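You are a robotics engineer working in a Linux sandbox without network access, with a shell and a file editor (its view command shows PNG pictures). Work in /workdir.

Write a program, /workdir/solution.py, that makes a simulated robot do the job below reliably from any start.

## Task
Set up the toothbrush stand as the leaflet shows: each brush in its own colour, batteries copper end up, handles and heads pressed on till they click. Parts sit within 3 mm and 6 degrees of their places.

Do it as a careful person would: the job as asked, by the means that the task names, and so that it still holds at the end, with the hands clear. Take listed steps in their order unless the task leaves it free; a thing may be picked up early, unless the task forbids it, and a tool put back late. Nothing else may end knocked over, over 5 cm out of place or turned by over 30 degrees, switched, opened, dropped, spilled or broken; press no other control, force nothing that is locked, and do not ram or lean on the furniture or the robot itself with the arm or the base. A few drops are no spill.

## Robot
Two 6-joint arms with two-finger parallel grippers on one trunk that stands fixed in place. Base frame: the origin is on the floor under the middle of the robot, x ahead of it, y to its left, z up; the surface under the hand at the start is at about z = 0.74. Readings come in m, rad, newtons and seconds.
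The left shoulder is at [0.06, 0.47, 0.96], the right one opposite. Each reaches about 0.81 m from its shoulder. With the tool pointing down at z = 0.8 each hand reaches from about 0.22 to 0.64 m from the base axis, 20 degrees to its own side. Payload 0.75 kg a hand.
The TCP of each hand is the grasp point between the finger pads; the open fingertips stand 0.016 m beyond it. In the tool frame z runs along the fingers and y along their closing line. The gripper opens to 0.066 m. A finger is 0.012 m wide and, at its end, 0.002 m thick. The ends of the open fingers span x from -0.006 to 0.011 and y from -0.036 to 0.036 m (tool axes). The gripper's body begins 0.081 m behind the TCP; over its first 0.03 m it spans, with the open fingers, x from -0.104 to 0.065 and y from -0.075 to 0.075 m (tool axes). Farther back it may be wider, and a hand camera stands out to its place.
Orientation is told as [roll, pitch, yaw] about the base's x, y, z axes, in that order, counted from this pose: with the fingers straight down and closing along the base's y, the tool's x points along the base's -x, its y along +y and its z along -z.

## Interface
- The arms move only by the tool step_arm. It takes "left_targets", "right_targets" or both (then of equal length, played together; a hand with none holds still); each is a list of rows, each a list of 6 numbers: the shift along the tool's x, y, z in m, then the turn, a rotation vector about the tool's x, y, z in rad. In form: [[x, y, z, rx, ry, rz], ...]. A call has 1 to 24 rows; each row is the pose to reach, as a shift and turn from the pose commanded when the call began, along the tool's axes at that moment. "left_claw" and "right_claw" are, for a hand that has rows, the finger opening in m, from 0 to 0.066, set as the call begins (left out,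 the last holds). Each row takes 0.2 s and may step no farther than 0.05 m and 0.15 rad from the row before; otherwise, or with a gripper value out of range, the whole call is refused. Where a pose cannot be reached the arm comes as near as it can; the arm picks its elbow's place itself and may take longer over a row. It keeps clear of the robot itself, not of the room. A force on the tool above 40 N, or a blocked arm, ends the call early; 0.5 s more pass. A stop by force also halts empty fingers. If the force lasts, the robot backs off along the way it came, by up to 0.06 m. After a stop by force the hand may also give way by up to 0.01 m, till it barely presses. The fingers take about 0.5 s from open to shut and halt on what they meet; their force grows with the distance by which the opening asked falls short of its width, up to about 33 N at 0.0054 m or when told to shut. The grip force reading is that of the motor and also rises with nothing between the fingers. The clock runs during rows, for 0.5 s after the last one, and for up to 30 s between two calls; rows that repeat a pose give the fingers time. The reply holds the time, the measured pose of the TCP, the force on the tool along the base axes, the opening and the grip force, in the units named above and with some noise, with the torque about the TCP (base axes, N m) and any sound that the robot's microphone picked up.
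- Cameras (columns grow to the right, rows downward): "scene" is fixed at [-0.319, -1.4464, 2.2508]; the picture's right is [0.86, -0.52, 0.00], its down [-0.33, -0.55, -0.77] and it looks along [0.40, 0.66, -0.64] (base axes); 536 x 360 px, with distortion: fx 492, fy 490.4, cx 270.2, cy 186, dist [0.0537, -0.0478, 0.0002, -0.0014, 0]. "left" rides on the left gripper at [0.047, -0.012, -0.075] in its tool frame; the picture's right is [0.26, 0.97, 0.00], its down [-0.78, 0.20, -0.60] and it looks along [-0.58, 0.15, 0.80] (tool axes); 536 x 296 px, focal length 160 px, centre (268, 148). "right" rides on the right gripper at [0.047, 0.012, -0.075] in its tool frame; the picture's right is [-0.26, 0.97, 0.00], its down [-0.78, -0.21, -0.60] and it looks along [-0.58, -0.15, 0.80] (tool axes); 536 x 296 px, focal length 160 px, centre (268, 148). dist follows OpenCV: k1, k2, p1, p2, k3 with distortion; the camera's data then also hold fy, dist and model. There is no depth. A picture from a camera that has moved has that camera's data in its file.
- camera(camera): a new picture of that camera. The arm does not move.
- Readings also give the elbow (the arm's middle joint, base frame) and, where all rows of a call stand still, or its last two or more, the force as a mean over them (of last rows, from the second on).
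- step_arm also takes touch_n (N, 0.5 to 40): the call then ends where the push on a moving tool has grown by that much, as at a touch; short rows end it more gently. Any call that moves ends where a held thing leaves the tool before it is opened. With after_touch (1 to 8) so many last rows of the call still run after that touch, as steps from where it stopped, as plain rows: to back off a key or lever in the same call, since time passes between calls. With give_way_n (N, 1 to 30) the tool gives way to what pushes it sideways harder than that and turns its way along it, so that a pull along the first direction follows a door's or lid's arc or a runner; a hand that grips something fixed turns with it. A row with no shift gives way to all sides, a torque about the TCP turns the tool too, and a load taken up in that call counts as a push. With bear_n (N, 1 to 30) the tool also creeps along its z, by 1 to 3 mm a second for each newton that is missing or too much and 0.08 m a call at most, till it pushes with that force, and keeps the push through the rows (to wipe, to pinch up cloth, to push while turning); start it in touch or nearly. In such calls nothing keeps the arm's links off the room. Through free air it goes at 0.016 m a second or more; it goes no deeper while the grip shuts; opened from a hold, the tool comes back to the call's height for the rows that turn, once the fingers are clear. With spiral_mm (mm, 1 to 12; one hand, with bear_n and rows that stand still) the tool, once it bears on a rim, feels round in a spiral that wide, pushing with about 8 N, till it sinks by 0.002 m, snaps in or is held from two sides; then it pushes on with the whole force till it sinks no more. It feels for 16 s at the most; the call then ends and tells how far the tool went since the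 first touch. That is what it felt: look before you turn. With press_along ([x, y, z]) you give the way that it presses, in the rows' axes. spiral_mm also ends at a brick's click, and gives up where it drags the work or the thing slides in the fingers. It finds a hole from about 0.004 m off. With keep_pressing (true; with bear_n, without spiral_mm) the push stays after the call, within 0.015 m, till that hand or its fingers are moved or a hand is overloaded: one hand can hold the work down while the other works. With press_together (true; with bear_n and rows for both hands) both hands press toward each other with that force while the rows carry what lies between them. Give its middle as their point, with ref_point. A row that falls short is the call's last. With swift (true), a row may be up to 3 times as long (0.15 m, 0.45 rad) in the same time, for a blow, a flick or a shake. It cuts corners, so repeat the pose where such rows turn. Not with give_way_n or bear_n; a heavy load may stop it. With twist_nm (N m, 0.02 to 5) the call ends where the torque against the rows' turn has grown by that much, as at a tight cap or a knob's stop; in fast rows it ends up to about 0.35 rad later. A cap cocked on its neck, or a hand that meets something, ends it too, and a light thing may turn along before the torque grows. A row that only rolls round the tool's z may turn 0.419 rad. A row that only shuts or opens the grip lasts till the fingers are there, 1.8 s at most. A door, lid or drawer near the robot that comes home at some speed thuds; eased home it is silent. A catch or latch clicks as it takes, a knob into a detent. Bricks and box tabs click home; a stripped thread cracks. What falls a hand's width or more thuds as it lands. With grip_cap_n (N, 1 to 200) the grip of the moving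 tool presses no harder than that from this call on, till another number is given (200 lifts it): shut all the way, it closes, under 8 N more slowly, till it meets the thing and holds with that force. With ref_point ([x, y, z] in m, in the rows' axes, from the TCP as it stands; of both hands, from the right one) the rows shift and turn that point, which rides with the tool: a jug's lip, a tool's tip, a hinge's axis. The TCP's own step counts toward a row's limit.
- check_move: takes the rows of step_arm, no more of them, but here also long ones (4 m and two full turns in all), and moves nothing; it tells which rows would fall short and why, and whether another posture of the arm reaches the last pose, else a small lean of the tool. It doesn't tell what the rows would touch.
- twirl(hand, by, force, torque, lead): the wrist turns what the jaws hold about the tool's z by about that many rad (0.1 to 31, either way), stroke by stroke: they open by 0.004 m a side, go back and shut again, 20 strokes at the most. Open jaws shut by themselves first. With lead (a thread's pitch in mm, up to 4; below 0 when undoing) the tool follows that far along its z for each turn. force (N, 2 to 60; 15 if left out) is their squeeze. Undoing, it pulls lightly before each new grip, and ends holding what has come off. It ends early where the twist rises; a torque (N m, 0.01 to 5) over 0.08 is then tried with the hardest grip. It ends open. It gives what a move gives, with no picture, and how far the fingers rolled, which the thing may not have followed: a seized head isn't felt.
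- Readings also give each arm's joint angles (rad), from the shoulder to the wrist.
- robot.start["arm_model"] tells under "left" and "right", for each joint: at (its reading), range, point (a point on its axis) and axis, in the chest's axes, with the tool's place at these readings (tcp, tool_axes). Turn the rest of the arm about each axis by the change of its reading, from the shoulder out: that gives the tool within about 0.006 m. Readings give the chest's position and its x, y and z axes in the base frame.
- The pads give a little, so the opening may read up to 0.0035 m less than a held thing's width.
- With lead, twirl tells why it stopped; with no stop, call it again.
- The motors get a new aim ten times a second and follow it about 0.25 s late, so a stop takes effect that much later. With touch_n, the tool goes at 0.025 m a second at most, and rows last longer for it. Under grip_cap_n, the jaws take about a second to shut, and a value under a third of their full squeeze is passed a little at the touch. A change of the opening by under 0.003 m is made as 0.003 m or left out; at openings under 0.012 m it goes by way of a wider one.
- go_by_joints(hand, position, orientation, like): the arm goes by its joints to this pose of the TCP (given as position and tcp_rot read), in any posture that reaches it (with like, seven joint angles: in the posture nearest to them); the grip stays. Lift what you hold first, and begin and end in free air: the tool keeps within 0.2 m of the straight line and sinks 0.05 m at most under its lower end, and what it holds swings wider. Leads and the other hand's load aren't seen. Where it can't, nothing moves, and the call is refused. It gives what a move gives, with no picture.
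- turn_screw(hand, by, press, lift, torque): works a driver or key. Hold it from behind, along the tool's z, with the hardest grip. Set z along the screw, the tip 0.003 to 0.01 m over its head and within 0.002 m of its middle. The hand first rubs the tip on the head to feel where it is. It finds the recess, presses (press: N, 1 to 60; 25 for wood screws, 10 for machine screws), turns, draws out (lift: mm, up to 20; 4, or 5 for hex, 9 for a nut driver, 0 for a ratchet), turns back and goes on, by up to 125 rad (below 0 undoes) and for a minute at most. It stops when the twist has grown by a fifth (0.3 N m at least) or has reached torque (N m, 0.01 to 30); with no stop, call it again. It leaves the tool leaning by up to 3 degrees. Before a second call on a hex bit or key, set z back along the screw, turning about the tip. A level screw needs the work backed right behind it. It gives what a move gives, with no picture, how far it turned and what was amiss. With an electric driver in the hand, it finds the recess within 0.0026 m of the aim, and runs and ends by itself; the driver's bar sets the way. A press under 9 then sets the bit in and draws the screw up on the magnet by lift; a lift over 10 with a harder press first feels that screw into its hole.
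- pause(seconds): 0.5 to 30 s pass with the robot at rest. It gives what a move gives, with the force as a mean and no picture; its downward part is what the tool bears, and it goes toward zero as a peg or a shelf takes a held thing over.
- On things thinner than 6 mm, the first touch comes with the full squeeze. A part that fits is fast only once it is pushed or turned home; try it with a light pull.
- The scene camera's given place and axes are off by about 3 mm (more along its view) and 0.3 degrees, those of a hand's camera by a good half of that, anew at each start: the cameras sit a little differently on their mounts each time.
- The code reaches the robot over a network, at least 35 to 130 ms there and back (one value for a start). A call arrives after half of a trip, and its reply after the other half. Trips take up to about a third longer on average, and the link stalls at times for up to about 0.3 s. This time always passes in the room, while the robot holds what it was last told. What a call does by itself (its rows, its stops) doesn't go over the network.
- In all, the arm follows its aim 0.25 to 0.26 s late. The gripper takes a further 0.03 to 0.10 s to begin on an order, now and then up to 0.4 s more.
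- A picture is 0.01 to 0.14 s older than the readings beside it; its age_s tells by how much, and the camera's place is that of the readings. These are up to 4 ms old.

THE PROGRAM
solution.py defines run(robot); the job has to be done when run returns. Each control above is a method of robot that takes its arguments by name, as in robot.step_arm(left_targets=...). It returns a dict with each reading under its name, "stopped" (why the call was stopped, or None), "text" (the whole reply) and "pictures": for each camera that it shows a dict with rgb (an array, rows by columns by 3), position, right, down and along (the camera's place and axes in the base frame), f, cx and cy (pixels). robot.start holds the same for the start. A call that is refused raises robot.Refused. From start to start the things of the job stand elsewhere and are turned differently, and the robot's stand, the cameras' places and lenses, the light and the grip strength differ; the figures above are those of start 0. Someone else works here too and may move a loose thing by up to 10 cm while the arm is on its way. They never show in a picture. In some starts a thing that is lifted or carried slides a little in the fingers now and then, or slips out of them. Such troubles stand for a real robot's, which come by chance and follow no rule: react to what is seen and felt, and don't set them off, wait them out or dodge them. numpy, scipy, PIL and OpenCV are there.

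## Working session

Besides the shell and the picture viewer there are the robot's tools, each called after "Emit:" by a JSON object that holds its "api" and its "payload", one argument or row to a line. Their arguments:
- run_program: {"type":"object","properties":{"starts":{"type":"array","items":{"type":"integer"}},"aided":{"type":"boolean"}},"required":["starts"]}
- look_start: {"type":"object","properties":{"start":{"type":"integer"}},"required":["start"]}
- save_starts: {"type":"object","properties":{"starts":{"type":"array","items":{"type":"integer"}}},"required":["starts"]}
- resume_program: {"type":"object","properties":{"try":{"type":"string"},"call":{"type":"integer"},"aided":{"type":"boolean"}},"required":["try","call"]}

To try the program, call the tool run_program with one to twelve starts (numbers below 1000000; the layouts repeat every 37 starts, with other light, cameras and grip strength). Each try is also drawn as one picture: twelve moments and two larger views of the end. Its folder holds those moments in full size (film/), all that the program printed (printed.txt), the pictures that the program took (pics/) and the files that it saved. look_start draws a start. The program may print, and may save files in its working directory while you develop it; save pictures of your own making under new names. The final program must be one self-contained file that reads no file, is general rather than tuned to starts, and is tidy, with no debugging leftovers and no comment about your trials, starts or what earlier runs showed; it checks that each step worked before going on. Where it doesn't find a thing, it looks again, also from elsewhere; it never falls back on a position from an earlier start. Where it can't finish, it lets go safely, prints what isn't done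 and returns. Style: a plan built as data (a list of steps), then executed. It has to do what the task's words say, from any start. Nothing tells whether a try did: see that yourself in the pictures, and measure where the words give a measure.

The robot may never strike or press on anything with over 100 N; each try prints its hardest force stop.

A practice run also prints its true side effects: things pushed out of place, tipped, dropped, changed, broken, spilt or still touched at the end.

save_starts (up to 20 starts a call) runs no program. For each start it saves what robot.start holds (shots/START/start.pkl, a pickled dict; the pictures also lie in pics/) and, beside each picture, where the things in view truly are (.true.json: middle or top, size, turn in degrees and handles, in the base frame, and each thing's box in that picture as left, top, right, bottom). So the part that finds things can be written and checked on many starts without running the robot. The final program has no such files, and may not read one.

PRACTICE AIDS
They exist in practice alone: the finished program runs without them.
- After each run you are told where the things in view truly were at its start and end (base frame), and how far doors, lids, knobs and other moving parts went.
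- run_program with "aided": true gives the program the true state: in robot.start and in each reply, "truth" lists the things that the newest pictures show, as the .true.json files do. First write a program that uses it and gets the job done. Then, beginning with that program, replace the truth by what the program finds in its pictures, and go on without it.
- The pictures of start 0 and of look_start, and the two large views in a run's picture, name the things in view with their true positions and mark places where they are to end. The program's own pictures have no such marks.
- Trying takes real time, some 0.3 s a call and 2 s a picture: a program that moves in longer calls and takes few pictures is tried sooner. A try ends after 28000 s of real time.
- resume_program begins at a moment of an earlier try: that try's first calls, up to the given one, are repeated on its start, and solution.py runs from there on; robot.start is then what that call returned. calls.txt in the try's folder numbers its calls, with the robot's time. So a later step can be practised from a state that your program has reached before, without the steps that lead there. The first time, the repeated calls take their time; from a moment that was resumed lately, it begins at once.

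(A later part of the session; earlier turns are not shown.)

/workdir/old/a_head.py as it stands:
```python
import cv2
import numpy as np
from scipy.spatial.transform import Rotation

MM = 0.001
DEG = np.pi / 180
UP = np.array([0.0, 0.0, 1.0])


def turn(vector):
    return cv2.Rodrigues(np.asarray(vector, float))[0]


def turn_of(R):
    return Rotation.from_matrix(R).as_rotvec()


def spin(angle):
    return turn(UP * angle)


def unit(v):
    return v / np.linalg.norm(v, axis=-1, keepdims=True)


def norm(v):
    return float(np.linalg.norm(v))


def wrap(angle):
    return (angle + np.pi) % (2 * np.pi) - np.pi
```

```bash
cd /workdir && wc -l src/*.py && cat src/h_job.py
```

```text
   57 src/a_head.py
  114 src/b_shapes.py
   96 src/c_belief.py
  210 src/d_arm.py
  200 src/e_see.py
  145 src/f_find.py
  106 src/g_plan.py
  563 src/h_job.py
 1491 total


# ---------------------------------------------------------------- seating a part

LIGHT, CLICK = (3,), (4, 8, 12, 16, 20, 24)  # the pushes that seat a part, in N
HOVER = 0.03  # how high over its rim a part arrives

# How a kind of part is handled, in mm and degrees: the hand; its headings to choose from, counted from the
# part's; its liked lean; the height of the pads on the part, the part's width there and the fingers' opening;
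# whether its front must face as the stand's does; the heights over its seat at which it can catch; the height
# at which it is let go; and the pushes.
Kind = namedtuple("Kind", "hand headings lean grip width opening faced rims low pushes")
ANY = range(-105, 106, 15)
KINDS = {
    "timer": Kind("left", ANY, 20, 78, 30, 50, False, [10], 0, LIGHT),
    "tube": Kind("right", (0, 15), 30, 50, 29, 62, True, [10], 0, LIGHT),
    "beaker": Kind("left", ANY, 20, 70, 56, 66, False, [10], 0, LIGHT),
    "cup": Kind("left", ANY, 12, 30, 25, 45, False, [15], 0, LIGHT),
    "battery": Kind("left", ANY, 12, 45, 14, 34, False, [40], 14, (1,)),
    "handle": Kind("right", (-15, 0, 15, 30), 5, 45, 25, 43, True, [20, 10], 0, CLICK),
    "head": Kind("right", (0,), 5, 15, 14, 34, True, [18.5], 0, CLICK),
}


def grip_height(part, lean):
    """The more the hand leans, the lower it takes a part, so that the camera still shows its foot."""
    return min(KINDS[part.kind].grip * MM, (0.047 - 0.7 * part.radius) / max(np.sin(lean), 0.1))


class Seating:
    """Brings the part in a hand into its seat, by sight and by gentle trial."""

    def __init__(self, job, arm, place, heading):
        self.job, self.arm, self.part, self.place, self.heading = job, arm, arm.held, place, heading
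        self.spec, self.base = KINDS[self.part.kind], job.seat(self.part.kind, place)[1]
        self.rims = np.array(self.spec.rims) * MM

    def seat(self):
        return self.job.seat(self.part.kind, self.place)[0]

    def miss(self):
        return self.part.pose()[0] - self.seat()

    def tool(self, height, ahead=0.0):
        """The TCP pose that has the part upright, so high over its seat."""
        yaw = self.job.stand.yaw()
        R = spin(yaw) @ self.part.R.T
        if not self.spec.faced:
            R = spin(yaw + self.heading + np.pi / 2 - bearing(R[:, 1])) @ R
        return self.seat() + UP * height + np.cross(R[:, 1], UP) * ahead - R @ self.part.p, R

    def askew(self):
        twisted = self.spec.faced and abs(wrap(self.part.yaw() - self.job.stand.yaw())) > 3 * DEG
        return twisted or norm(self.part.pose()[1][2, :2]) > 4 * DEG

    def hover(self):
        """Come to just over the rim, with a look at the hold and the stand on the way."""
        job, arm, rim = self.job, self.arm, self.rims[0]
        job.travel(arm, *self.tool(rim + HOVER, 0.01))
        job.check_hold(arm)
        if job.stand.shown > 30 and job.stand.match < 0.3:
            job.stand.lose()
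            raise Trouble("the stand is not where it was")
        arm.move(*self.tool(rim + 0.016), 0.01)
        arm.move(*self.tool(rim + 0.008), 0.003)
        self.descend(rim + 0.004)

    def descend(self, height, aside=0, **options):
        """Centre the part, with a small offset, then lower it to a height over its seat."""
        shift, drop = aside - self.miss() * FLAT, height - self.miss()[2]
        shifts = shift + np.outer(np.linspace(0, drop, int(abs(drop) / (1.5 * MM)) + 2), UP)
        self.arm.nudge(self.part.pose()[0], np.vstack([shifts[:1], shifts]), **options)

    def catch(self, first, aside):
        """Lower the part past its rims, from the first on. The rim on which it came to rest, if any."""
        for rim in self.rims[self.rims <= first]:
            self.descend(max(rim - 0.009, 0) if rim == self.rims[-1] else rim - 0.006, aside, force=np.zeros(3))
            NOTE("down", self.miss() * 1e3, aside * 1e3)  #D
            if self.miss()[2] > rim - 3.5 * MM:
                return rim
        return None

    def back_off(self, rim):
        """Learn the height from the touch on a rim, and lift the part off it."""
        part = self.part
        part.loosen(0.5)
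        twist = part.twist() - self.base.twist()
        rise = (twist[:3] - skew(part.pose()[0]) @ twist[3:])[2:]
        self.job.belief.observe(rise, [rim - 0.5 * MM - self.miss()[2]], [1 * MM])
        self.arm.nudge(part.pose()[0], [UP * (rim + 0.004 - self.miss()[2])] * 2)

    def press(self):
        """Push the part home. True if it clicked or, having no catch, went all the way."""
        arm, low = self.arm, self.spec.low * MM
        p, R = arm.pose()
        p = p + UP * (low - self.miss()[2])
        arm.move(p, R, 0.004, force=np.zeros(3))
        for push in self.spec.pushes:
            if "snap" not in arm.heard and not arm.reply["stopped"]:
                arm.follow(arm.line(p, R, 0.004) * 3, force=-UP * push)
                NOTE("push", push, self.miss() * 1e3, arm.reply[arm.side + "_contact_force"], arm.heard)  #D
        arm.grip(0)
        return "snap" in arm.heard if self.spec.pushes is CLICK else self.miss()[2] < low + 3.5 * MM

    def run(self):
        arm, rim, fresh = self.arm, None, 0
        arm.heard = ""
        for attempt in range(15):
            if rim is None or attempt - fresh == 3 or self.askew():
                self.hover()
                rim, fresh = self.rims[0], attempt
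            self.job.check_hold(arm)
            if self.askew():
                continue
            NOTE("hover", self.miss() * 1e3, self.part.match)  #D
            rim = self.catch(rim, spin(2.4 * attempt)[:, 0] * 0.7 * MM * max(0, attempt - 2) ** 0.5)
            self.job.stand.loosen(0.5)
            if rim is not None:
                self.back_off(rim)
            elif self.press():
                return
            else:
                arm.move(arm.pose()[0] + UP * (self.rims[0] + 0.008 - self.miss()[2]), step=0.005)
        raise Trouble("the %s does not go in" % self.part.name)


# ---------------------------------------------------------------- the job

# For each hand: where it looks for its parts, and where it may put one down.
SPOTS = {"left": [(0.68, 0.38), (0.55, 0.38), (0.55, 0.36), (0.56, 0.52), (0.56, 0.24), (0.38, 0.4), (0.35, 0.15)],
         "right": [(0.58, -0.28), (0.46, -0.28), (0.46, -0.26), (0.5, -0.42), (0.5, -0.14), (0.3, -0.35), (0.35, -0.1)]}
SHELVES = {"left": [(0.36, 0.3), (0.36, 0.38), (0.3, 0.3), (0.42, 0.1)],
           "right": [(0.31, -0.24), (0.31, -0.32), (0.3, -0.18), (0.44, -0.06)]}


class Job:
    def __init__(self, robot):
        self.robot, self.belief = robot, Belief()
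        self.arms = {side: Arm(robot, side, self.belief) for side in ("left", "right")}
        self.stand = Body(self.belief, "stand")
        self.parts = [Body(self.belief, kind) for kind in ("beaker", "timer", "tube")]
        self.parts += [Body(self.belief, kind, colour) for kind in ("handle", "cup", "head") for colour in RINGS]
        self.parts += [Body(self.belief, "battery") for _ in RINGS]
        self.seated, self.benches, self.bench = {}, {"left": (0.32, 0.04, 3 * DEG)}, "left"

    def known(self, *but):
        return [body for body in [self.stand] + self.parts if body.known and body not in but]

    # ---- moving and looking

    def travel(self, arm, p, R, claw=None):
        arm.follow(route(arm, p, R, self.known(arm.held)), None if arm.held else claw)

    def park(self, side):
        arm = self.arms[side]
        p = np.array([0.3, 0.45 * arm.sign, 1.0])
        if norm(arm.pose()[0] - p) > 0.06:
            self.travel(arm, p, tool_axes(0, 0), OPEN)

    def use(self, side):
        self.park("left" if side == "right" else "right")
        return self.arms[side]

    def look(self, arm, view=None, guide=None):
        """Take a picture and bring the belief up to it; things that don't fit it get no say."""
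        view = view or View(arm, arm.picture())
        bodies, before = self.known(), self.belief.save()
        SNAP(self, view)  #D
        view.fit(bodies, guide=guide)
        misfits = [body for body in bodies if body.shown > 20 and body.match < (0.3 if body is arm.held else 0.42)]
        if misfits:
            self.belief.restore(before)
            view.fit(bodies, misfits, None if self.stand in misfits else guide)
        SEEN(self, view)  #D
        return view

    def sees(self, arm, body):
        """Look whether a thing is where it is believed to be."""
        cover = self.look(arm).cover(body, self.known())
        NOTE("expect", body.name, body.match, cover)  #D
        return body.match > 0.33 and cover > 0.2

    def face(self, arm, point, distance, veer=0.0, lean=20 * DEG):
        """Bring the camera to where it shows a point below the fingers. False if it can't get there."""
        best, points = (np.inf,), hand_points(OPEN, arm.held)
        for heading in bearing(point - arm.shoulder) + veer + np.arange(-60, 61, 15) * DEG:
            for tilt in np.arange(0, 61, 10) * DEG:
                R = tool_axes(heading, tilt)
                p = point - R @ np.array([0.032 - 0.2 * distance, 0, distance])
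                cost = (wrap(heading - bearing(point - arm.shoulder) - veer) / 0.4) ** 2 + ((tilt - lean) / 0.3) ** 2
                if cost < best[0]:
                    cost += awkwardness(arm, p, R, points, self.known(arm.held))
                    best = min(best, (cost, p, R), key=lambda choice: choice[0])
        if best[0] < np.inf:
            self.travel(arm, *best[1:], OPEN)
        return best[0] < np.inf

    # ---- finding things

    def sight_stand(self, arm):
        """Find the stand in a new picture, wherever in it it is."""
        view, stand = View(arm, arm.picture()), self.stand
        score, p, R = search_stand(view)
        NOTE("stand score", round(score, 2))  #D
        if score < 0.3:
            return False
        fresh = not stand.known
        if fresh:
            stand.put(p, R, spread([60, 60, 0.1], [0.05, 0.05, 20]))
        self.look(arm, view, stand_guide(view, stand, p, R))
        if stand.match > 0.55:
            slab = cv2.erode((view.paint(self.known())[1] == 0).astype("u1"), np.ones((7, 7)))
            pixels = view.picture["rgb"][slab > 0]
            pixels = pixels[(pixels.max(1) < 245) & (pixels.max(1) > 50)]
            if len(pixels) > 300:
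                arm.gain = pixels.mean() / pixels.mean(0)
        elif fresh:
            stand.lose()
        return stand.match > 0.55

    def find_stand(self, arm):
        spots = [self.stand.p] * 2 * bool(self.stand.p.any())
        spots += [np.array([x, y, TABLE]) for x in (0.54, 0.36) for y in (0, 0.15, -0.15)]
        for k, spot in enumerate(spots):
            if self.face(arm, spot, 0.27, arm.sign * (30 - 30 * (k % 2)) * DEG, 15 * DEG) and self.sight_stand(arm):
                return
        raise Trouble("the stand is not to be seen")

    def calibrate(self, side):
        """Look at the stand from several sides, which shows how the arm and its camera are off."""
        arm = self.use(side)
        self.find_stand(arm)
        for distance, veer, lean in (0.2, -10, 25), (0.15, 45, 35), (0.14, 10, 45):
            if self.face(arm, self.stand.p + UP * SLAB, distance, arm.sign * veer * DEG, lean * DEG):
                self.sight_stand(arm)

    def survey(self, side):
        """Look over one side of the table till all parts for that hand are found."""
        arm, views = self.use(side), []
        parts = [part for part in self.parts if KINDS[part.kind].hand == side]
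        for k, spot in enumerate(SPOTS[side]):
            if self.face(arm, np.array([*spot, TABLE + 0.03]), 0.22, arm.sign * 15 * DEG * (-1) ** k, 25 * DEG):
                views.append(self.look(arm))
            if len(views) < 2:
                continue
            for part in parts:
                if not part.known or (part.shown > 20 and part.match < 0.45):
                    score, foot, _ = search_part(views, part, self.known(part))
                    NOTE("found", part.name, round(score, 2), foot, part.known)  #D
                    if score > 0.38:
                        part.put(foot, np.eye(3), spread([5, 5, 0.3], [0.2, 0.2, 0.1]))
                        part.sunk = 14 * MM if part.kind in ("battery", "tube") else -1
            self.look(arm, views[-1])
            if len(views) > 2 and all(part.known for part in parts):
                return
        raise Trouble("not to be seen: " + ", ".join(part.name for part in parts if not part.known))

    def read_rows(self):
        """The parts on a board face the same way as its rows; the stand must keep clear of its near corner."""
        rows = [np.array([part.p for part in self.parts if part.kind == kind]) for kind in ("handle", "head")]
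        along = np.linalg.svd(np.vstack([row - row.mean(0) for row in rows]))[2][0]
        for part in self.parts:
            if KINDS[part.kind].faced:
                part.R = spin(bearing(along * np.sign(along[1])) - np.pi / 2)
        x, y, _ = rows[1][rows[1][:, 1].argmax()] + np.array([-48, 34, 0]) * MM
        self.benches["right"] = (0.32, max(y + 0.16 - 0.4 * (x - 0.32), -0.02), 20 * DEG)

    def locate(self, arm, part):
        """Look for a lost part, first where it was and then round about."""
        views, hint = [], part.p * FLAT + UP * (TABLE + 0.02)
        offsets = [(0, 0), (0, 0), (-0.1, 0), (0, 0.14), (0, -0.14), (0.1, 0)]
        for k, offset in enumerate(offsets):
            if self.face(arm, hint + [*offset, 0], 0.2, 35 * DEG * (-1) ** k, 15 * DEG):
                views.append(self.look(arm))
            if len(views) > 1:
                score, foot, axis = search_part(views, part, self.known())
                NOTE("located", part.name, round(score, 2), foot, search_part(views, part, self.known(), True))  #D
                if score > 0.45:
                    part.put(foot, spin(part.yaw()), spread([5, 5, 4], [0.2, 0.2, 0.1]))
                    self.look(arm, views[-1])
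                    return
        raise Trouble("the %s is not to be seen" % part.name)

    # ---- moving the stand

    def astray(self, p, yaw):
        """How far a pose of the stand is from its bench."""
        *place, wanted = self.benches[self.bench]
        return np.hypot(norm(p[:2] - place), 0.12 * (yaw - wanted))

    def drag(self, side):
        """Slide the stand, ring by ring, to where that hand reaches all of it."""
        stand, self.bench, (*place, yaw) = self.stand, side, self.benches[side]
        for count in range(9):
            NOTE("drag left", (place - stand.p[:2]) * 1e3, (yaw - stand.yaw()) / DEG)  #D
            if self.astray(stand.p, stand.yaw()) < 0.014 + 0.004 * abs(count - 2):
                return
            strokes = []
            for at in RINGS.values():
                ring = np.array([*at, 31]) * MM
                start, end = stand.p + stand.R @ ring, np.array([*place, TABLE]) + spin(yaw) @ ring
                end = start + (end - start) * min(1, 0.14 / norm(end - start))
                after = slid(stand.p, stand.yaw(), ring, end)
                strokes.append((self.astray(*after) + 0.1 * abs(after[1] - yaw), ring, end, after[1]))
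            if not any(self.stroke(*stroke[1:]) for stroke in sorted(strokes, key=lambda stroke: stroke[0])):
                raise Trouble("no hand can take the stand")
        raise Trouble("the stand does not come to its place")

    def stroke(self, ring, end, yaw):
        """Take the stand by a ring and bring that to a point. False if no hand can."""
        stand, best = self.stand, (np.inf,)
        others = [body for body in self.known(stand)
                  if not (body.parent and body.height <= 0.05 and norm((body.p - ring) * FLAT) < 9 * MM)]
        ends = (stand.p + stand.R @ ring, hand_points(0.046), others), (end - [0.012, 0, 0.012], PALM, [])
        for arm in self.arms.values():
            for lean in np.array([5, 15, 25, 35, 45, 58]) * DEG:
                for heading in np.arange(-90, 91, 15) * DEG:
                    cost = ((lean - 0.15) / 0.5) ** 2 + (arm.pose()[0][1] * arm.sign > 0.3)
                    for point, points, bodies in ends:
                        cost += awkwardness(arm, *holding(point, heading, lean), points, bodies) if cost < best[0] else 0
                    best = min(best, (cost, arm, heading, lean), key=lambda choice: choice[0])
        if best[0] > 8:
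            return False
        _, arm, heading, lean = best
        NOTE("stroke", best[0], arm.side, ring * 1e3, heading / DEG, lean / DEG, "expect", yaw / DEG)  #D
        self.use(arm.side)
        self.approach(arm, stand, lambda: holding(stand.p + stand.R @ ring, heading, lean), 0.046, 0.04, 2 * MM)
        arm.grip(0, grip_cap_n=200)
        p, R = holding(end, heading, lean)
        if arm.gap > 0.02:
            arm.move(p, R, 0.008, force=unit((p - arm.pose()[0]) * FLAT) * 4)
        NOTE("dragged", arm.gap, (arm.pose()[0] - p) * 1e3)  #D
        arm.grip(0.046)
        p, R = arm.pose()
        foot = (p + R @ PAD - spin(yaw) @ ring) * FLAT + UP * TABLE
        stand.put(foot, spin(yaw), spread([5, 5, 0.1], [0.05, 0.05, 15]), pivot=p)
        arm.move(p + UP * 0.08)
        if not self.sight_stand(arm):
            self.find_stand(arm)
        return True

    # ---- taking and placing

    def approach(self, arm, body, grasp, opening, height, within=1.2 * MM):
        """Come down on a grasp from above, looking twice on the way, and centre on it."""
        p, R = grasp()
        self.travel(arm, p + UP * (height + 0.02) + unit(arm.shoulder - p) * 0.01, R, opening)
        for first in True, False:
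            body.loosen(1)
            if not self.sees(arm, body):
                body.lose()
                raise Trouble("the %s is not where it was" % body.name)
            p, R = grasp()
            NOTE("over", (arm.pose()[0] - p - UP * height) * 1e3)  #D
            if first or norm((arm.pose()[0] - p) * FLAT) > 3 * MM:
                arm.move(p + UP * (height + 0.004 * first), R, 0.012)
        arm.move(p + UP * 2 * MM, R, 0.012)
        for _ in range(3):
            self.look(arm)
            p, R = grasp()
            miss = arm.pose()[0] - p
            NOTE("approach miss", miss @ R * 1e3)  #D
            if norm(miss) > 0.014:
                raise Trouble("the hand does not get to the %s" % body.name)
            if abs(miss @ R[:, 1]) < within and norm(miss) < 2 * within:
                break
            arm.nudge(p, [-miss] * 2)

    def seat(self, kind, place):
        """Where a part's foot belongs, and what it goes into or onto."""
        if kind in REAR_RINGS or kind == "cup":
            at = RINGS[place] if kind == "cup" else REAR_RINGS[kind]
            return self.stand.p + self.stand.R @ (np.array([*at, 0]) * MM + UP * SLAB), self.stand
        below, height = {"battery": ("cup", 3), "handle": ("cup", 33), "head": ("handle", 85.5)}[kind]
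        base = self.seated[below, place]
        p, R = base.pose()
        return p + R[:, 2] * height * MM, base

    def choose_grip(self, arm, part, place):
        """The hand's headings for taking and for placing, and its lean."""
        spec, (seat, base) = KINDS[part.kind], self.seat(part.kind, place)
        points, headings = hand_points((spec.opening - 3) * MM), np.array(spec.headings) * DEG
        others, seat, best = self.known(part, base, self.stand), seat + UP * spec.rims[0] * MM, (np.inf,)

        def costs(point, yaw, lean):
            return np.array([awkwardness(arm, *holding(point, yaw + heading, lean), points, others) for heading in headings])

        for lean in np.arange(0, 61, 5) * DEG:
            cost, grip = ((lean / DEG - spec.lean) / 12) ** 2, UP * grip_height(part, lean)
            if cost < best[0]:
                here = costs(part.p + grip, part.yaw(), lean)
                there = np.maximum(*(costs(seat + grip + UP * rise, self.stand.yaw(), lean) for rise in (-0.008, HOVER)))
                if part.kind == "handle":  # the camera should face the button
                    here += ((headings - 5 * DEG) / (20 * DEG)) ** 2
                i, j = [np.argmin(here + there)] * 2 if spec.faced else (here.argmin(), there.argmin())
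                best = min(best, (cost + here[i] + there[j], headings[i], headings[j], lean))
        if best[0] == np.inf:
            raise Trouble("the %s hand can't bring the %s to its place" % (arm.side, part.name))
        NOTE("grip", part.name, np.r_[best[0], np.array(best[1:]) / DEG])  #D
        return best[1:]

    def take(self, arm, part, heading, lean):
        grip, heading = grip_height(part, lean), heading + part.yaw()
        self.approach(arm, part, lambda: holding(part.p + UP * grip, heading, lean),
                      KINDS[part.kind].opening * MM, part.height - grip + 0.025)
        self.lift(arm, part, part.p + UP * grip)

    def lift(self, arm, part, point):
        """Shut the fingers on a point of the part's axis and raise it a little."""
        arm.grip(0, grip_cap_n=25 if part.kind in REAR_RINGS else 200)
        NOTE("gap", arm.gap, arm.reply[arm.side + "_grasp_force"])  #D
        if abs(arm.gap - KINDS[part.kind].width * MM) > 0.008:
            part.lose()
            raise Trouble("the fingers missed the %s" % part.name)
        (p, R), axis = arm.pose(), part.R[:, 2]
        axes = turn(np.cross(axis, unit(axis - R[:, 1] * (axis @ R[:, 1])))) @ part.R
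        part.put(part.p - R[:, 1] * ((point - p) @ R[:, 1]), axes, spread([1, 0.2, 1], [0.4, 2, 0.4]), arm, PAD)
        arm.held = part
        arm.imprint, part.sunk = Imprint(self.look(arm), part), -1
        arm.move(p + UP * 0.028, step=0.01)
        part.loosen(0.7)
        arm.imprint = Imprint(self.check_hold(arm), part)

    def check_hold(self, arm):
        """Measure how the part sits in the fingers now."""
        view, part = View(arm, arm.picture()), arm.held
        arm.imprint.follow(view, part)
        self.look(arm, view)
        if part.kind in ("handle", "head") and abs(self.read_front(view, part)) > 5 * DEG:
            arm.imprint = Imprint(view, part)
        NOTE("held", part.p * 1e3, np.arctan2(-part.R[0, 2], -part.R[2, 2]) / DEG, part.match)  #D
        return view

    def read_front(self, view, part):
        """Bring the belief up to the way that a part faces in a view; tell by how much it had turned."""
        score, angle = search_front(view, part)
        NOTE("front", part.name, score, angle / DEG)  #D
        angle = (angle - np.clip(angle, -DEG, DEG)) * (score > 0.32)
        part.R = part.R @ spin(angle)
        return angle

    def release(self, arm, foot, sigma, parent=None):
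        """Let go of a part that stands upright, and lift the fingers off it or, at a stretch, draw them back."""
        part, arm.held = arm.held, None
        arm.grip((KINDS[part.kind].opening - 3) * MM)
        part.put(foot, spin(part.yaw()), sigma, parent)
        p, R = arm.pose()
        above = p * FLAT + UP * (foot[2] + part.height + 0.03)
        if norm(above - 0.2 * R[:, 2] - arm.shoulder) > 0.575:
            above = p + UP * 0.012 - np.cross(R[:, 1], UP) * 0.04
        arm.move(above, step=0.012)

    def set_down(self, arm):
        """Stand the held part on a free spot of the table."""
        part, best = arm.held, (np.inf,)
        points, others = hand_points(KINDS[part.kind].opening * MM, part), self.known(part)
        for spot in SHELVES[arm.side]:
            for yaw in np.arange(-180, 180, 15) * DEG:
                R = spin(yaw) @ part.R.T
                p = np.array([*spot, TABLE]) - R @ part.p
                cost = awkwardness(arm, p, R, points, others) + KINDS[part.kind].faced * yaw ** 2
                best = min(best, (cost, np.array([*spot, TABLE]), yaw), key=lambda choice: choice[0])
        if best[0] == np.inf:
            raise Trouble("there is no room to put the %s down" % part.name)
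        _, foot, yaw = best

        def tool(height):
            R = spin(yaw) @ part.R.T
            return foot + UP * height - R @ part.p, R

        self.travel(arm, *tool(0.04))
        self.check_hold(arm)
        arm.move(*tool(0.012), 0.01)
        arm.move(*tool(-0.002), 0.003, force=-UP * 2)
        self.release(arm, part.pose()[0] * FLAT + UP * TABLE, spread([2, 2, 0.3], [0.2, 0.2, 2]))

    def fit(self, kind, place):
        """Take a part, seat it, and see that it is there."""
        arm = self.use(KINDS[kind].hand)
        part = min((part for part in self.parts if part.kind == kind and part.colour in (None, place)
                    and part.parent is None), key=lambda part: (part.known, part.p[1]))
        if not part.known:
            self.locate(arm, part)
        taking, placing, lean = self.choose_grip(arm, part, place)
        self.take(arm, part, taking, lean)
        Seating(self, arm, place, placing).run()
        part.sunk = -1 if KINDS[kind].pushes is CLICK else (KINDS[kind].rims[0] + 3) * MM
        self.release(arm, self.seat(kind, place)[0], spread([0.7, 0.7, 1], [0.5, 0.5, 2]), self.stand)
        if KINDS[kind].pushes is not CLICK:
            self.inspect(arm, part)
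        self.seated[kind, place] = part
        NOTE("placed", part.name, part.p * 1e3, part.match)  #D

    def inspect(self, arm, part):
        """See that a part stands in its seat, if need be from elsewhere, and that the tube stands square."""
        top = part.pose()[0] + UP * part.height
        again = (self.face(arm, top, 0.06, veer * DEG, lean * DEG) and self.sees(arm, part)
                 for veer, lean in ((0, 45), (40, 25), (-40, 25)))
        if not (self.sees(arm, part) or any(again)):
            part.lose()
            raise Trouble("the %s is not in its place" % part.name)
        if part.kind == "tube" and self.face(arm, top, 0.05, 0, 10 * DEG):
            self.read_front(self.look(arm), part)
            if abs(wrap(part.yaw() - self.stand.yaw())) > 3 * DEG:
                part.put(*part.pose(), spread(1, 0.5))
                raise Trouble("the tube stands askew")

    # ---- after a trouble

    def free_hands(self):
        """Put down what a hand holds, and raise the open fingers clear of things."""
        for arm in self.arms.values():
            if arm.held:
                self.set_down(arm)
            p = arm.pose()[0]
            if p[2] < TABLE + 0.13:
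                arm.grip(max(arm.gap + 0.012, 0.035))
                arm.move(p * FLAT + UP * (TABLE + 0.13))

    def let_go(self):
        """Leave the table with empty hands."""
        for step in self.free_hands, lambda: self.park("right"), lambda: self.park("left"):
            try:
                step()
            except (Trouble, self.robot.Refused) as trouble:
                print("Trouble in letting go -", trouble)

    def recover(self):
        self.free_hands()
        if not self.stand.known:
            self.find_stand(self.use(self.bench))
        if self.seated and self.astray(self.stand.p, self.stand.yaw()) > 0.045:
            self.drag(self.bench)


PLAN = ([("calibrate", "left"), ("calibrate", "right"), ("survey", "right"), ("read_rows",), ("survey", "left"),
         ("drag", "left")]
        + [("fit", kind, None) for kind in ("beaker", "timer", "tube")]
        + [("fit", kind, colour) for kind in ("cup", "battery") for colour in reversed(RINGS)]
        + [("drag", "right")]
        + [("fit", kind, colour) for kind in ("handle", "head") for colour in RINGS]
        + [("park", "right"), ("park", "left")])
TRIES = 4


def run(robot):
    job = Job(robot)
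    job = RESUMED or job  #D
    for k, (name, *details) in enumerate(PLAN):
        CHECKPOINT(job, name, *details)  #D
        for attempt in range(TRIES):
            try:
                if attempt:
                    job.recover()
                getattr(job, name)(*details)
                break
            except (Trouble, robot.Refused) as trouble:
                NOTE("TROUBLE", trouble)  #D
                print("Trouble in", name, *details, "-", trouble)
        else:
            print("Not done:", "; ".join(" ".join(filter(None, step)) for step in PLAN[k:]))
            job.let_go()
            return
```

```bash
cd /workdir && cat src/a_head.py src/b_shapes.py src/c_belief.py src/d_arm.py
```

```text
from collections import namedtuple

import cv2
import numpy as np
from scipy.spatial.transform import Rotation
from scipy.stats import rankdata

MM = 0.001
DEG = np.pi / 180
UP = np.array([0.0, 0.0, 1.0])
FLAT = np.array([1.0, 1.0, 0.0])
PAD = np.array([4, 0, 6]) * MM  # the middle of the pads' ends, in tool axes


class Trouble(Exception):
    """A step did not work."""


def turn(vector):
    return cv2.Rodrigues(np.asarray(vector, float))[0]


def turn_of(R):
    return Rotation.from_matrix(R).as_rotvec()


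def spin(angle):
    return turn(UP * angle)


def unit(v):
    return v / (np.linalg.norm(v, axis=-1, keepdims=True) + 1e-12)


def norm(v):
    return float(np.linalg.norm(v))


def wrap(angle):
    return (angle + np.pi) % (2 * np.pi) - np.pi


def ramp(x, width):
    return np.clip(x / width * 0.5 + 0.5, 0, 1)


def bearing(v):
    return float(np.arctan2(v[1], v[0]))


def skew(v):
    return np.array([[0, -v[2], v[1]], [v[2], 0, -v[0]], [-v[1], v[0], 0]])


def spread(shift, angle):
    """Six standard deviations from shifts in mm and turns in degrees."""
    return np.r_[np.broadcast_to(shift, 3) * MM, np.broadcast_to(angle, 3) * DEG]


# ---------------------------------------------------------------- shapes (given in mm)

class Lathe:
    """A turned piece of one colour: radius against height."""

    def __init__(self, colour, profile, at=(0, 0, 0)):
        self.colour, self.profile, self.at = colour, np.array(profile) * MM, np.array(at) * MM
        a = np.linspace(0, 2 * np.pi, 24, endpoint=False)
        rings = [self.at + np.c_[r * np.cos(a), r * np.sin(a), z + 0 * a] for r, z in self.profile]
        self.hulls = np.array([np.vstack(pair) for pair in zip(rings, rings[1:])])
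        self.middle = self.hulls.mean((0, 1))

    def radius(self, z):
        return np.interp(z, self.profile[:, 1], self.profile[:, 0])

    def outline(self, eye, step):
        """Points of the outline as seen from `eye`, and their outward normals."""
        eye = eye - self.at
        far, toward = np.hypot(*eye[:2]), bearing(eye)
        P = np.vstack([[0, self.profile[0, 1]], self.profile, [0, self.profile[-1, 1]]])
        runs = np.diff(P, axis=0)
        faces = unit(np.c_[runs[:, 1], -runs[:, 0]])
        rows = []
        for start, run, n in zip(P, runs, faces):
            cosine = (start[0] + n[1] / n[0] * (start[1] - eye[2])) / far if n[0] > 1e-3 else 1
            if abs(cosine) < 1:
                k = max(1, round(norm(run) / step))
                along = start + np.outer((np.arange(k) + 0.5) / k, run)
                for a in toward + np.arccos(cosine), toward - np.arccos(cosine):
                    rows.append(np.c_[along, np.tile([*n, a], (k, 1))])
        for (r, z), m, n in zip(P[1:], faces, faces[1:]):
            if m[0] * n[1] > m[1] * n[0]:
                a = np.linspace(0, 2 * np.pi, max(8, int(2 * np.pi * r / step)), endpoint=False)
                sight = np.c_[far * np.cos(a - toward) - r, eye[2] - z + 0 * a]
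                normal = unit(np.outer(abs(sight @ n), m) + np.outer(abs(sight @ m), n))
                rows.append(np.c_[r + 0 * a, z + 0 * a, normal, a][(sight @ m) * (sight @ n) < 0])
        r, z, nr, nz, a = np.vstack(rows).T
        return np.c_[r * np.cos(a), r * np.sin(a), z] + self.at, np.c_[nr * np.cos(a), nr * np.sin(a), nz]


class Block:
    """A convex stack of rectangles of one colour: half depth, half width and height of each."""

    def __init__(self, colour, levels, at=(0, 0, 0)):
        self.colour, self.at = colour, np.array(at) * MM
        corners = [(i * x, j * y, z) for x, y, z in levels for i in (1, -1) for j in (1, -1)]
        self.hulls = np.array([corners]) * MM + self.at
        self.middle = self.hulls.mean((0, 1))

    def radius(self, z):
        return 0 * z + 0.8 * self.hulls[..., 1].max()

    def outline(self, eye, step):
        corners = self.hulls[0]
        rays, ahead = corners - eye, unit(self.middle - eye)
        across = unit(np.cross(ahead, [0.3, 0.5, 0.8]))
        flat = np.c_[rays @ across, rays @ np.cross(ahead, across)] / (rays @ ahead)[:, None]
        order = cv2.convexHull((flat * 1e3).astype("f4"), returnPoints=False)[:, 0]
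        points, normals = [], []
        for i, j in zip(order, np.roll(order, 1)):
            k = max(1, int(norm(corners[i] - corners[j]) / step))
            n = unit(np.cross(rays[i], rays[j]))
            points.append(corners[i] + np.outer((np.arange(k) + 0.5) / k, corners[j] - corners[i]))
            normals.append(np.tile(-np.sign(n @ ahead) * n, (k, 1)))
        return np.vstack(points), np.vstack(normals)


# ---------------------------------------------------------------- the kit

TABLE, TRAY, SLAB = 0.74, 8 * MM, 16 * MM
RINGS = {"blue": (-38, 97.5), "pink": (-38, 32.5), "green": (-38, -32.5), "yellow": (-38, -97.5)}
REAR_RINGS = {"timer": (32, 90), "tube": (32, 5), "beaker": (30, -88)}
SIZES = {"timer": (85, 15), "tube": (125, 14), "beaker": (81, 28), "cup": (43, 12.5), "battery": (50, 7),
         "handle": (104, 12.5), "head": (75, 7)}  # height and radius


def pieces_of(kind, colour):
    """What a thing looks like. Its origin is under its middle and its front faces -x.

    Plain pieces only hide what is behind them.
    """
    return {
        "stand": [Block("grey", [(68, 135, 5), (68, 135, 13.5), (65.5, 132.5, 16)])]
        + [Lathe(c, [(15.8, 16), (15.8, 31)], (*at, 0)) for c, at in RINGS.items()],
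        "timer": [Lathe("purple", [(15, 0), (15, 12.5)]), Lathe("plain", [(13.5, 12.5), (13.5, 72)]),
                  Lathe("purple", [(15, 72), (15, 85)])],
        "tube": [Lathe("teal", [(12.4, 0), (13.4, 1.5), (13.9, 40), (14, 50.7)]), Lathe("white", [(13.9, 50.7), (14, 52.5)]),
                 Lathe("plain", [(14.2, 52.5), (14.6, 75)]), Block("teal", [(1.5, 20.5, 119), (1, 20.5, 125)])],
        "beaker": [Lathe("orange", [(24, 0), (28.1, 81)])],
        "cup": [Lathe(colour, [(12, 0), (12.4, 33), (9.8, 33), (9.8, 43)])],
        "battery": [Lathe("black", [(7, 0), (7, 33.8)]), Lathe("copper", [(7, 33.8), (7, 49)])],
        "handle": [Lathe(colour, [(12.2, 0), (12.3, 54), (11.5, 72), (9.1, 85.5)])],
        "head": [Lathe(colour, [(6.8, 0), (6.9, 16), (6, 26), (4.1, 36), (3.1, 46), (3.2, 55)]),
                 Block(colour, [(2.2, 5.1, 56), (2.2, 5.1, 75)]),
                 Block("plain", [(4.5, 4.6, 56.5), (4.5, 4.6, 73)], (-6.8, 0, 0))],
    }[kind]


def front_of(kind):
    """What tells which way a part faces: points, their normals if it is round there, and the patterns that they show."""
    if kind == "head":  # the ends of the tufts, the middle rows tinted
        y, z = np.mgrid[-3.5:3.6:0.5, 57.6:73.6:0.48].reshape(2, -1)
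        off = np.hypot((y + 1.5) % 3 - 1.5, (z - 56.85) % 2.9 - 1.45)
        pale = ramp(1.25 - off, 0.25) * np.where(abs(z - 65.55) < 2.9, 0.45, 1)
        return np.c_[0 * y - 11.3, y, z] * MM, None, {"pale": pale, "edge": ramp(off - 0.9, 0.5)}
    if kind == "handle":  # the button
        y, z = np.mgrid[-8:8.1:0.8, 39:55:1.1].reshape(2, -1)
        normals = np.c_[-np.cos(y / 12.8), np.sin(y / 12.8), 0 * y]
        pale = ramp(1 - np.hypot(y / 4.8, (z - 46.3) / 5.2), 0.1)
        return (normals * 12.8 + np.outer(z, UP)) * MM, normals, {"pale": pale}
    x, y = np.mgrid[-6:6.1:0.5, -19:19.1:2].reshape(2, -1)  # the tube's crimp
    return np.c_[x, y, 0 * x + 122.5] * MM, None, {"teal": ramp(2 - abs(x), 0.5)}


# ---------------------------------------------------------------- what is known, and how well

class Belief:
    """One Kalman filter over the arms' errors, the cameras' mounts and the poses of all things."""

    def __init__(self):
        self.members, self.cov = [], np.zeros((0, 0))

    def add(self, member, sigma):
        member.slots = slice(len(self.cov), len(self.cov) + len(sigma))
        self.members.append(member)
        self.cov = np.pad(self.cov, (0, len(sigma)))
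        self.cov[member.slots, member.slots] = np.diag(np.square(sigma))

    def shift(self, step):
        for member in self.members:
            member.shift(step[member.slots])

    def observe(self, H, miss, sigma):
        gain = self.cov @ H.T @ np.linalg.inv(H @ self.cov @ H.T + np.diag(np.square(sigma)))
        self.shift(gain @ miss)
        self.cov = self.cov - gain @ H @ self.cov

    def save(self):
        return self.cov.copy(), [member.state() for member in self.members]

    def restore(self, saved):
        self.cov = saved[0].copy()
        for member, state in zip(self.members, saved[1]):
            member.__dict__.update(state)


class Body:
    """A rigid thing whose pose is kept relative to its parent: a hand, the stand or the room."""

    def __init__(self, belief, kind, colour=None):
        self.belief, self.kind, self.colour = belief, kind, colour
        self.name = "%s %s" % (colour, kind) if colour else kind
        self.pieces = pieces_of(kind, colour) if kind != "camera" else []
        self.parent, self.p, self.R, self.known = None, np.zeros(3), np.eye(3), False
        self.match, self.shown, self.sunk = 0.0, 0, -1.0  # how well and how much it showed; its hidden depth
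        self.height, self.radius = np.array(SIZES.get(kind, (0, 0))) * MM
        belief.add(self, spread(1, 1))

    def pose(self):
        if self.parent is None:
            return self.p, self.R
        p, R = self.parent.pose()
        return p + R @ self.p, R @ self.R

    def yaw(self):
        return bearing(self.pose()[1][:, 0])

    def twist(self):
        """How the filter's numbers move this body, as a twist about the room's origin."""
        if self.parent is None:
            J, R = np.zeros((6, len(self.belief.cov))), np.eye(3)
        else:
            J, R = self.parent.twist(), self.parent.pose()[1]
        J[:, self.slots] = np.block([[R, skew(self.pose()[0]) @ R], [0 * R, R]])
        return J

    def shift(self, step):
        self.p, self.R = self.p + step[:3], turn(step[3:]) @ self.R

    def state(self):
        return {key: getattr(self, key) for key in ("parent", "p", "R", "known")}

    def put(self, p, R, sigma, parent=None, pivot=None):
        """Start afresh from a pose in the room."""
        origin, axes = (np.zeros(3), np.eye(3)) if parent is None else parent.pose()
        self.parent, self.p, self.R, self.known = parent, (p - origin) @ axes, axes.T @ R, True
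        self.belief.cov[self.slots] = self.belief.cov[:, self.slots] = 0
        self.blur(sigma, pivot)

    def lose(self):
        """It is not where it was; that place is kept as a hint."""
        (self.p, self.R), self.parent, self.known, self.sunk = self.pose(), None, False, -1.0

    def blur(self, sigma, pivot=None):
        """It may have moved by about `sigma`, turning about `pivot` (in its parent's frame)."""
        T = np.eye(6)
        if pivot is not None:
            T[:3, 3:] = skew(pivot - self.p)
        self.belief.cov[self.slots, self.slots] += T @ np.diag(np.square(sigma) + 1e-10) @ T.T

    def loosen(self, amount):
        """It may have been nudged: in the fingers, in its socket or on the table."""
        if self.parent is None:
            self.blur(amount * spread([1, 1, 0], [0, 0, 0.5]))
        elif isinstance(self.parent, Body):
            self.blur(amount * spread(0.3, 0.3))
        else:
            self.blur(amount * spread([0.4, 0.1, 0.4], [0.6, 1.5, 0.5]), PAD)


# ---------------------------------------------------------------- arms

DOWN = np.diag([-1.0, 1.0, -1.0])
JOINTS = [0, 1, 3, 4, 5, 6]
FINE = [1, 3, 4, 5]  # of these, the ones for small corrections
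SAG = np.array([0, -12.5, 2, 0, -13, 0]) * 1e-3  # middle of each joint's dead band
PLAY = np.array([3.2, 19.5, 7.5, 3.0, 3.0, 3.0]) * 1e-3  # its half width
STICK = np.array([0.7, 1.5, 1.8, 2.5, 2.5, 2.5]) * 1e-3  # scatter of where a joint comes to rest
STIFFNESS = np.array([180, 180, 180, 45, 45, 35.0])
DRIFT = np.array([4, 4, 4, 5, 5, 5]) * 1e-3  # the share of the joints' errors that changes with posture
OPEN = 0.066


def tool_axes(heading, lean):
    """Fingers pointing down, then leant forward by `lean` toward `heading`."""
    return spin(heading) @ turn([0, -lean, 0]) @ DOWN


def camera_axes(picture):
    return Rotation.from_matrix(np.array([picture[k] for k in ("right", "down", "along")]).T).as_matrix()


class Arm:
    """One arm. It moves in true coordinates and makes up for its joints' errors and friction."""

    def __init__(self, robot, side, belief):
        self.robot, self.side, self.belief = robot, side, belief
        self.sign = 1 if side == "left" else -1
        model = robot.start["arm_model"][side]
        chest = np.array(robot.start["chest position"])
        self.zero = np.array(model["at"])[JOINTS]
        self.limits = np.array(model["range"])[JOINTS]
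        self.points = np.array(model["point"])[JOINTS] + chest
        self.axes = unit(np.array(model["axis"])[JOINTS])
        self.tcp = np.array(model["tcp"]) + chest
        self.tool = Rotation.from_matrix(np.array(model["tool_axes"]).T).as_matrix()
        self.shoulder = self.points[1]
        self.errors = np.zeros(12)  # lasting joint offsets, then those that drift
        belief.add(self, np.r_[[0.04] * 6, DRIFT])
        self.read(robot.start)
        self.command, self.seen_at = self.q.copy(), self.q.copy()
        self.friction = np.c_[SAG, PLAY]
        self.friction_cov = np.array([np.diag([0.01 ** 2, (0.2 * d) ** 2]) for d in PLAY])
        picture, (p, R) = robot.start["pictures"][side], self.pose()
        self.mount_axes, self.mount_places = R.T @ camera_axes(picture), []
        self.camera = Body(belief, "camera")
        self.camera.put(np.array(picture["position"]), camera_axes(picture), spread(1.7, 0.2), self)
        self.gain, self.held, self.imprint, self.heard = np.ones(3), None, None, ""

    def forward(self, q):
        R, t, axes, points = np.eye(3), np.zeros(3), np.empty((6, 3)), np.empty((6, 3))
        for j, angle in enumerate(q - self.zero):
            axes[j], points[j] = R @ self.axes[j], R @ self.points[j] + t
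            R = R @ turn(self.axes[j] * angle)
            t = points[j] - R @ self.points[j]
        p = R @ self.tcp + t
        return p, R @ self.tool, np.vstack([np.cross(axes, p - points).T, axes.T])

    def true(self, q):
        return self.forward(q + self.errors[:6] + self.errors[6:])

    def pose(self):
        return self.true(self.q)[:2]

    def twist(self):
        p, _, J = self.true(self.q)
        J[:3] += skew(p) @ J[3:]
        full = np.zeros((6, len(self.belief.cov)))
        full[:, self.slots] = np.hstack([J, J])
        return full

    def shift(self, step):
        self.errors = self.errors + step

    def state(self):
        return {"errors": self.errors}

    def drift(self):
        """Forget the part of the errors that belongs to the posture last seen from."""
        keep = 0.97 * np.exp(-norm(self.q - self.seen_at) / 1.5)
        slots, cov = np.arange(self.slots.start + 6, self.slots.stop), self.belief.cov
        cov[slots] *= keep
        cov[:, slots] *= keep
        cov[slots, slots] += (1 - keep ** 2) * DRIFT ** 2
        self.errors, self.seen_at = self.errors * np.repeat([1, keep], 6), self.q

    def joints_for(self, p, R, near=None):
        """Joint readings that put the TCP at a pose (elbow up, wrist bent down), or None."""
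        q = near
        if q is None:
            toward = bearing(p - 0.2 * R[:, 2] - self.shoulder)
            q = np.array([toward, 0.5, 1.5, 0, 1.2, wrap(toward - bearing(R[:, 1]) + np.pi / 2)])
        for _ in range(25):
            p1, R1, J = self.true(q)
            miss = np.r_[p - p1, 0.3 * cv2.Rodrigues(R @ R1.T)[0].ravel()]
            if norm(miss) < 3e-5:
                return q
            J[3:] *= 0.3
            step = np.linalg.solve(J.T @ J + 1e-5 * np.eye(6), J.T @ miss)
            q = np.clip(q + step / max(1, norm(step) / 0.5), *self.limits.T)
        return None

    def locate(self, q, p, R, trust):
        """Refine rounded joint readings with the tool pose that the robot derives from them."""
        p1, R1, J = self.forward(q)
        weight = np.array([5, 5, 5, 1.5, 1.5, 1.5])
        miss, J = np.r_[p - p1, turn_of(R @ R1.T)] * weight, J * weight[:, None]
        self.q = q + np.linalg.solve(J.T @ J + trust * np.eye(6), J.T @ miss)

    def read(self, reply):
        self.reply, self.gap = reply, reply[self.side + "_finger_gap"]
        R = Rotation.from_euler("xyz", reply[self.side + "_tcp_rot"]).as_matrix() @ DOWN
        self.locate(np.array(reply[self.side + "_joint angles"])[JOINTS], reply[self.side + "_position"], R, 0.3)

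    def picture(self):
        picture = self.robot.camera(camera=self.side)["pictures"][self.side]
        R = camera_axes(picture) @ self.mount_axes.T
        self.mount_places.append((picture["position"] - self.forward(self.q)[0]) @ R)
        self.locate(self.q, picture["position"] - R @ np.mean(self.mount_places[:40], 0), R, 0.02)
        self.drift()
        return picture

    def send(self, commands, claw=None, **options):
        """Play joint commands as rows of step_arm."""
        path, poses = [self.command], [self.forward(self.command)]
        for q in commands:
            (p0, R0, _), (p1, R1, _) = poses[-1], self.forward(q)
            n = int(max(norm(p1 - p0) / 0.042, norm(turn_of(R1 @ R0.T)) / 0.13)) + 1
            path += list(np.linspace(path[-1], q, n + 1)[1:])
            poses += [self.forward(q) for q in path[-n:]]
        if claw is not None:
            options[self.side + "_claw"] = float(np.clip(claw, 0, OPEN))
        for i in range(1, len(path), 24):
            p0, R0, _ = poses[i - 1]
            rows = [np.r_[(p - p0) @ R0, turn_of(R0.T @ R)].tolist() for p, R, _ in poses[i:i + 24]]
            self.read(self.robot.step_arm(**{self.side + "_targets": rows}, **options))
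            self.command = path[i:i + 24][-1]
            self.heard += str(self.reply.get("heard", ""))
            if self.reply["stopped"]:
                self.command = self.q + self.friction[:, 0]
                self.friction_cov[:, 0, 0] += self.friction[:, 1] ** 2
                break
        if self.held and self.gap < 0.005:
            part, self.held = self.held, None
            part.lose()
            raise Trouble("the %s slipped from the fingers" % part.name)

    def follow(self, path, claw=None, force=None, **options):
        """Lead the joints along a path, each command ahead by the joint's dead band.

        With `force` (one for each pose, or one for all) the commands also lie so far beyond
        the path that the tool pushes with that force.
        """
        middle, play = self.friction.T
        side = np.clip((self.command - self.q - middle) / play, -1, 1) * np.any(path != self.q, axis=0)
        start, last, commands = self.q, self.q, []
        for q in path:
            side = np.clip(side + (q - last) / 4e-4, -1, 1)
            commands.append(q + middle + play * side)
            last = q
        if force is not None:
            forces = np.broadcast_to(force, (len(path), 3))
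            commands = [c + self.bend(q, f) for c, q, f in zip(commands, path, forces)]
        self.send(commands + commands[-1:], claw, **options)
        if force is None and not self.reply["stopped"]:
            self.learn_friction(side, norm(last - start))

    def bend(self, q, force):
        """How far the joints give under a force along the line through the tool or what it holds."""
        p, R, J = self.true(q)
        lever = R @ self.held.p if self.held else np.zeros(3)
        return J.T @ np.r_[force, np.cross(lever, force)] / STIFFNESS

    def learn_friction(self, side, travel):
        for j in np.flatnonzero(np.abs(side) == 1):
            cov, h = self.friction_cov[j], np.array([1, side[j]])
            cov[0, 0] += 0.1 * STICK[j] ** 2 + (0.01 * travel) ** 2
            gain = cov @ h / (h @ cov @ h + STICK[j] ** 2)
            self.friction[j] += gain * (self.command[j] - self.q[j] - h @ self.friction[j])
            cov -= np.outer(gain, h @ cov)
        self.friction[:, 1] = np.clip(self.friction[:, 1], 0.3 * PLAY, 2 * PLAY)

    def line(self, p, R, step=0.02, start=None):
        """The joint path along a straight line."""
        q = self.q if start is None else start
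        p0, R0, _ = self.true(q)
        w = turn_of(R @ R0.T)
        n, path = int(max(norm(p - p0) / step, norm(w) / (5 * step))) + 1, []
        for t in np.arange(1, n + 1) / n:
            q = self.joints_for(p0 + t * (p - p0), turn(t * w) @ R0, q)
            if q is None:
                raise Trouble("a pose is out of the %s arm's reach" % self.side)
            path.append(q)
        return path

    def move(self, p, R=None, step=0.02, **options):
        self.follow(self.line(p, self.pose()[1] if R is None else R, step), **options)

    def nudge(self, point, shifts, **options):
        """Shift a point that rides with the tool by a few millimetres. The base and the elbow stay stuck."""
        p, _, J = self.true(self.q)
        rates = np.vstack([J[:3] + skew(p - point) @ J[3:], J[5]])[:, FINE]
        path = np.tile(self.q, (len(shifts), 1))
        path[:, FINE] += np.linalg.solve(rates, np.pad(shifts, ((0, 0), (0, 1))).T).T
        self.follow(path, **options)

    def grip(self, opening, **options):
        self.send([self.q + self.friction[:, 0]] * 4, opening, **options)
```

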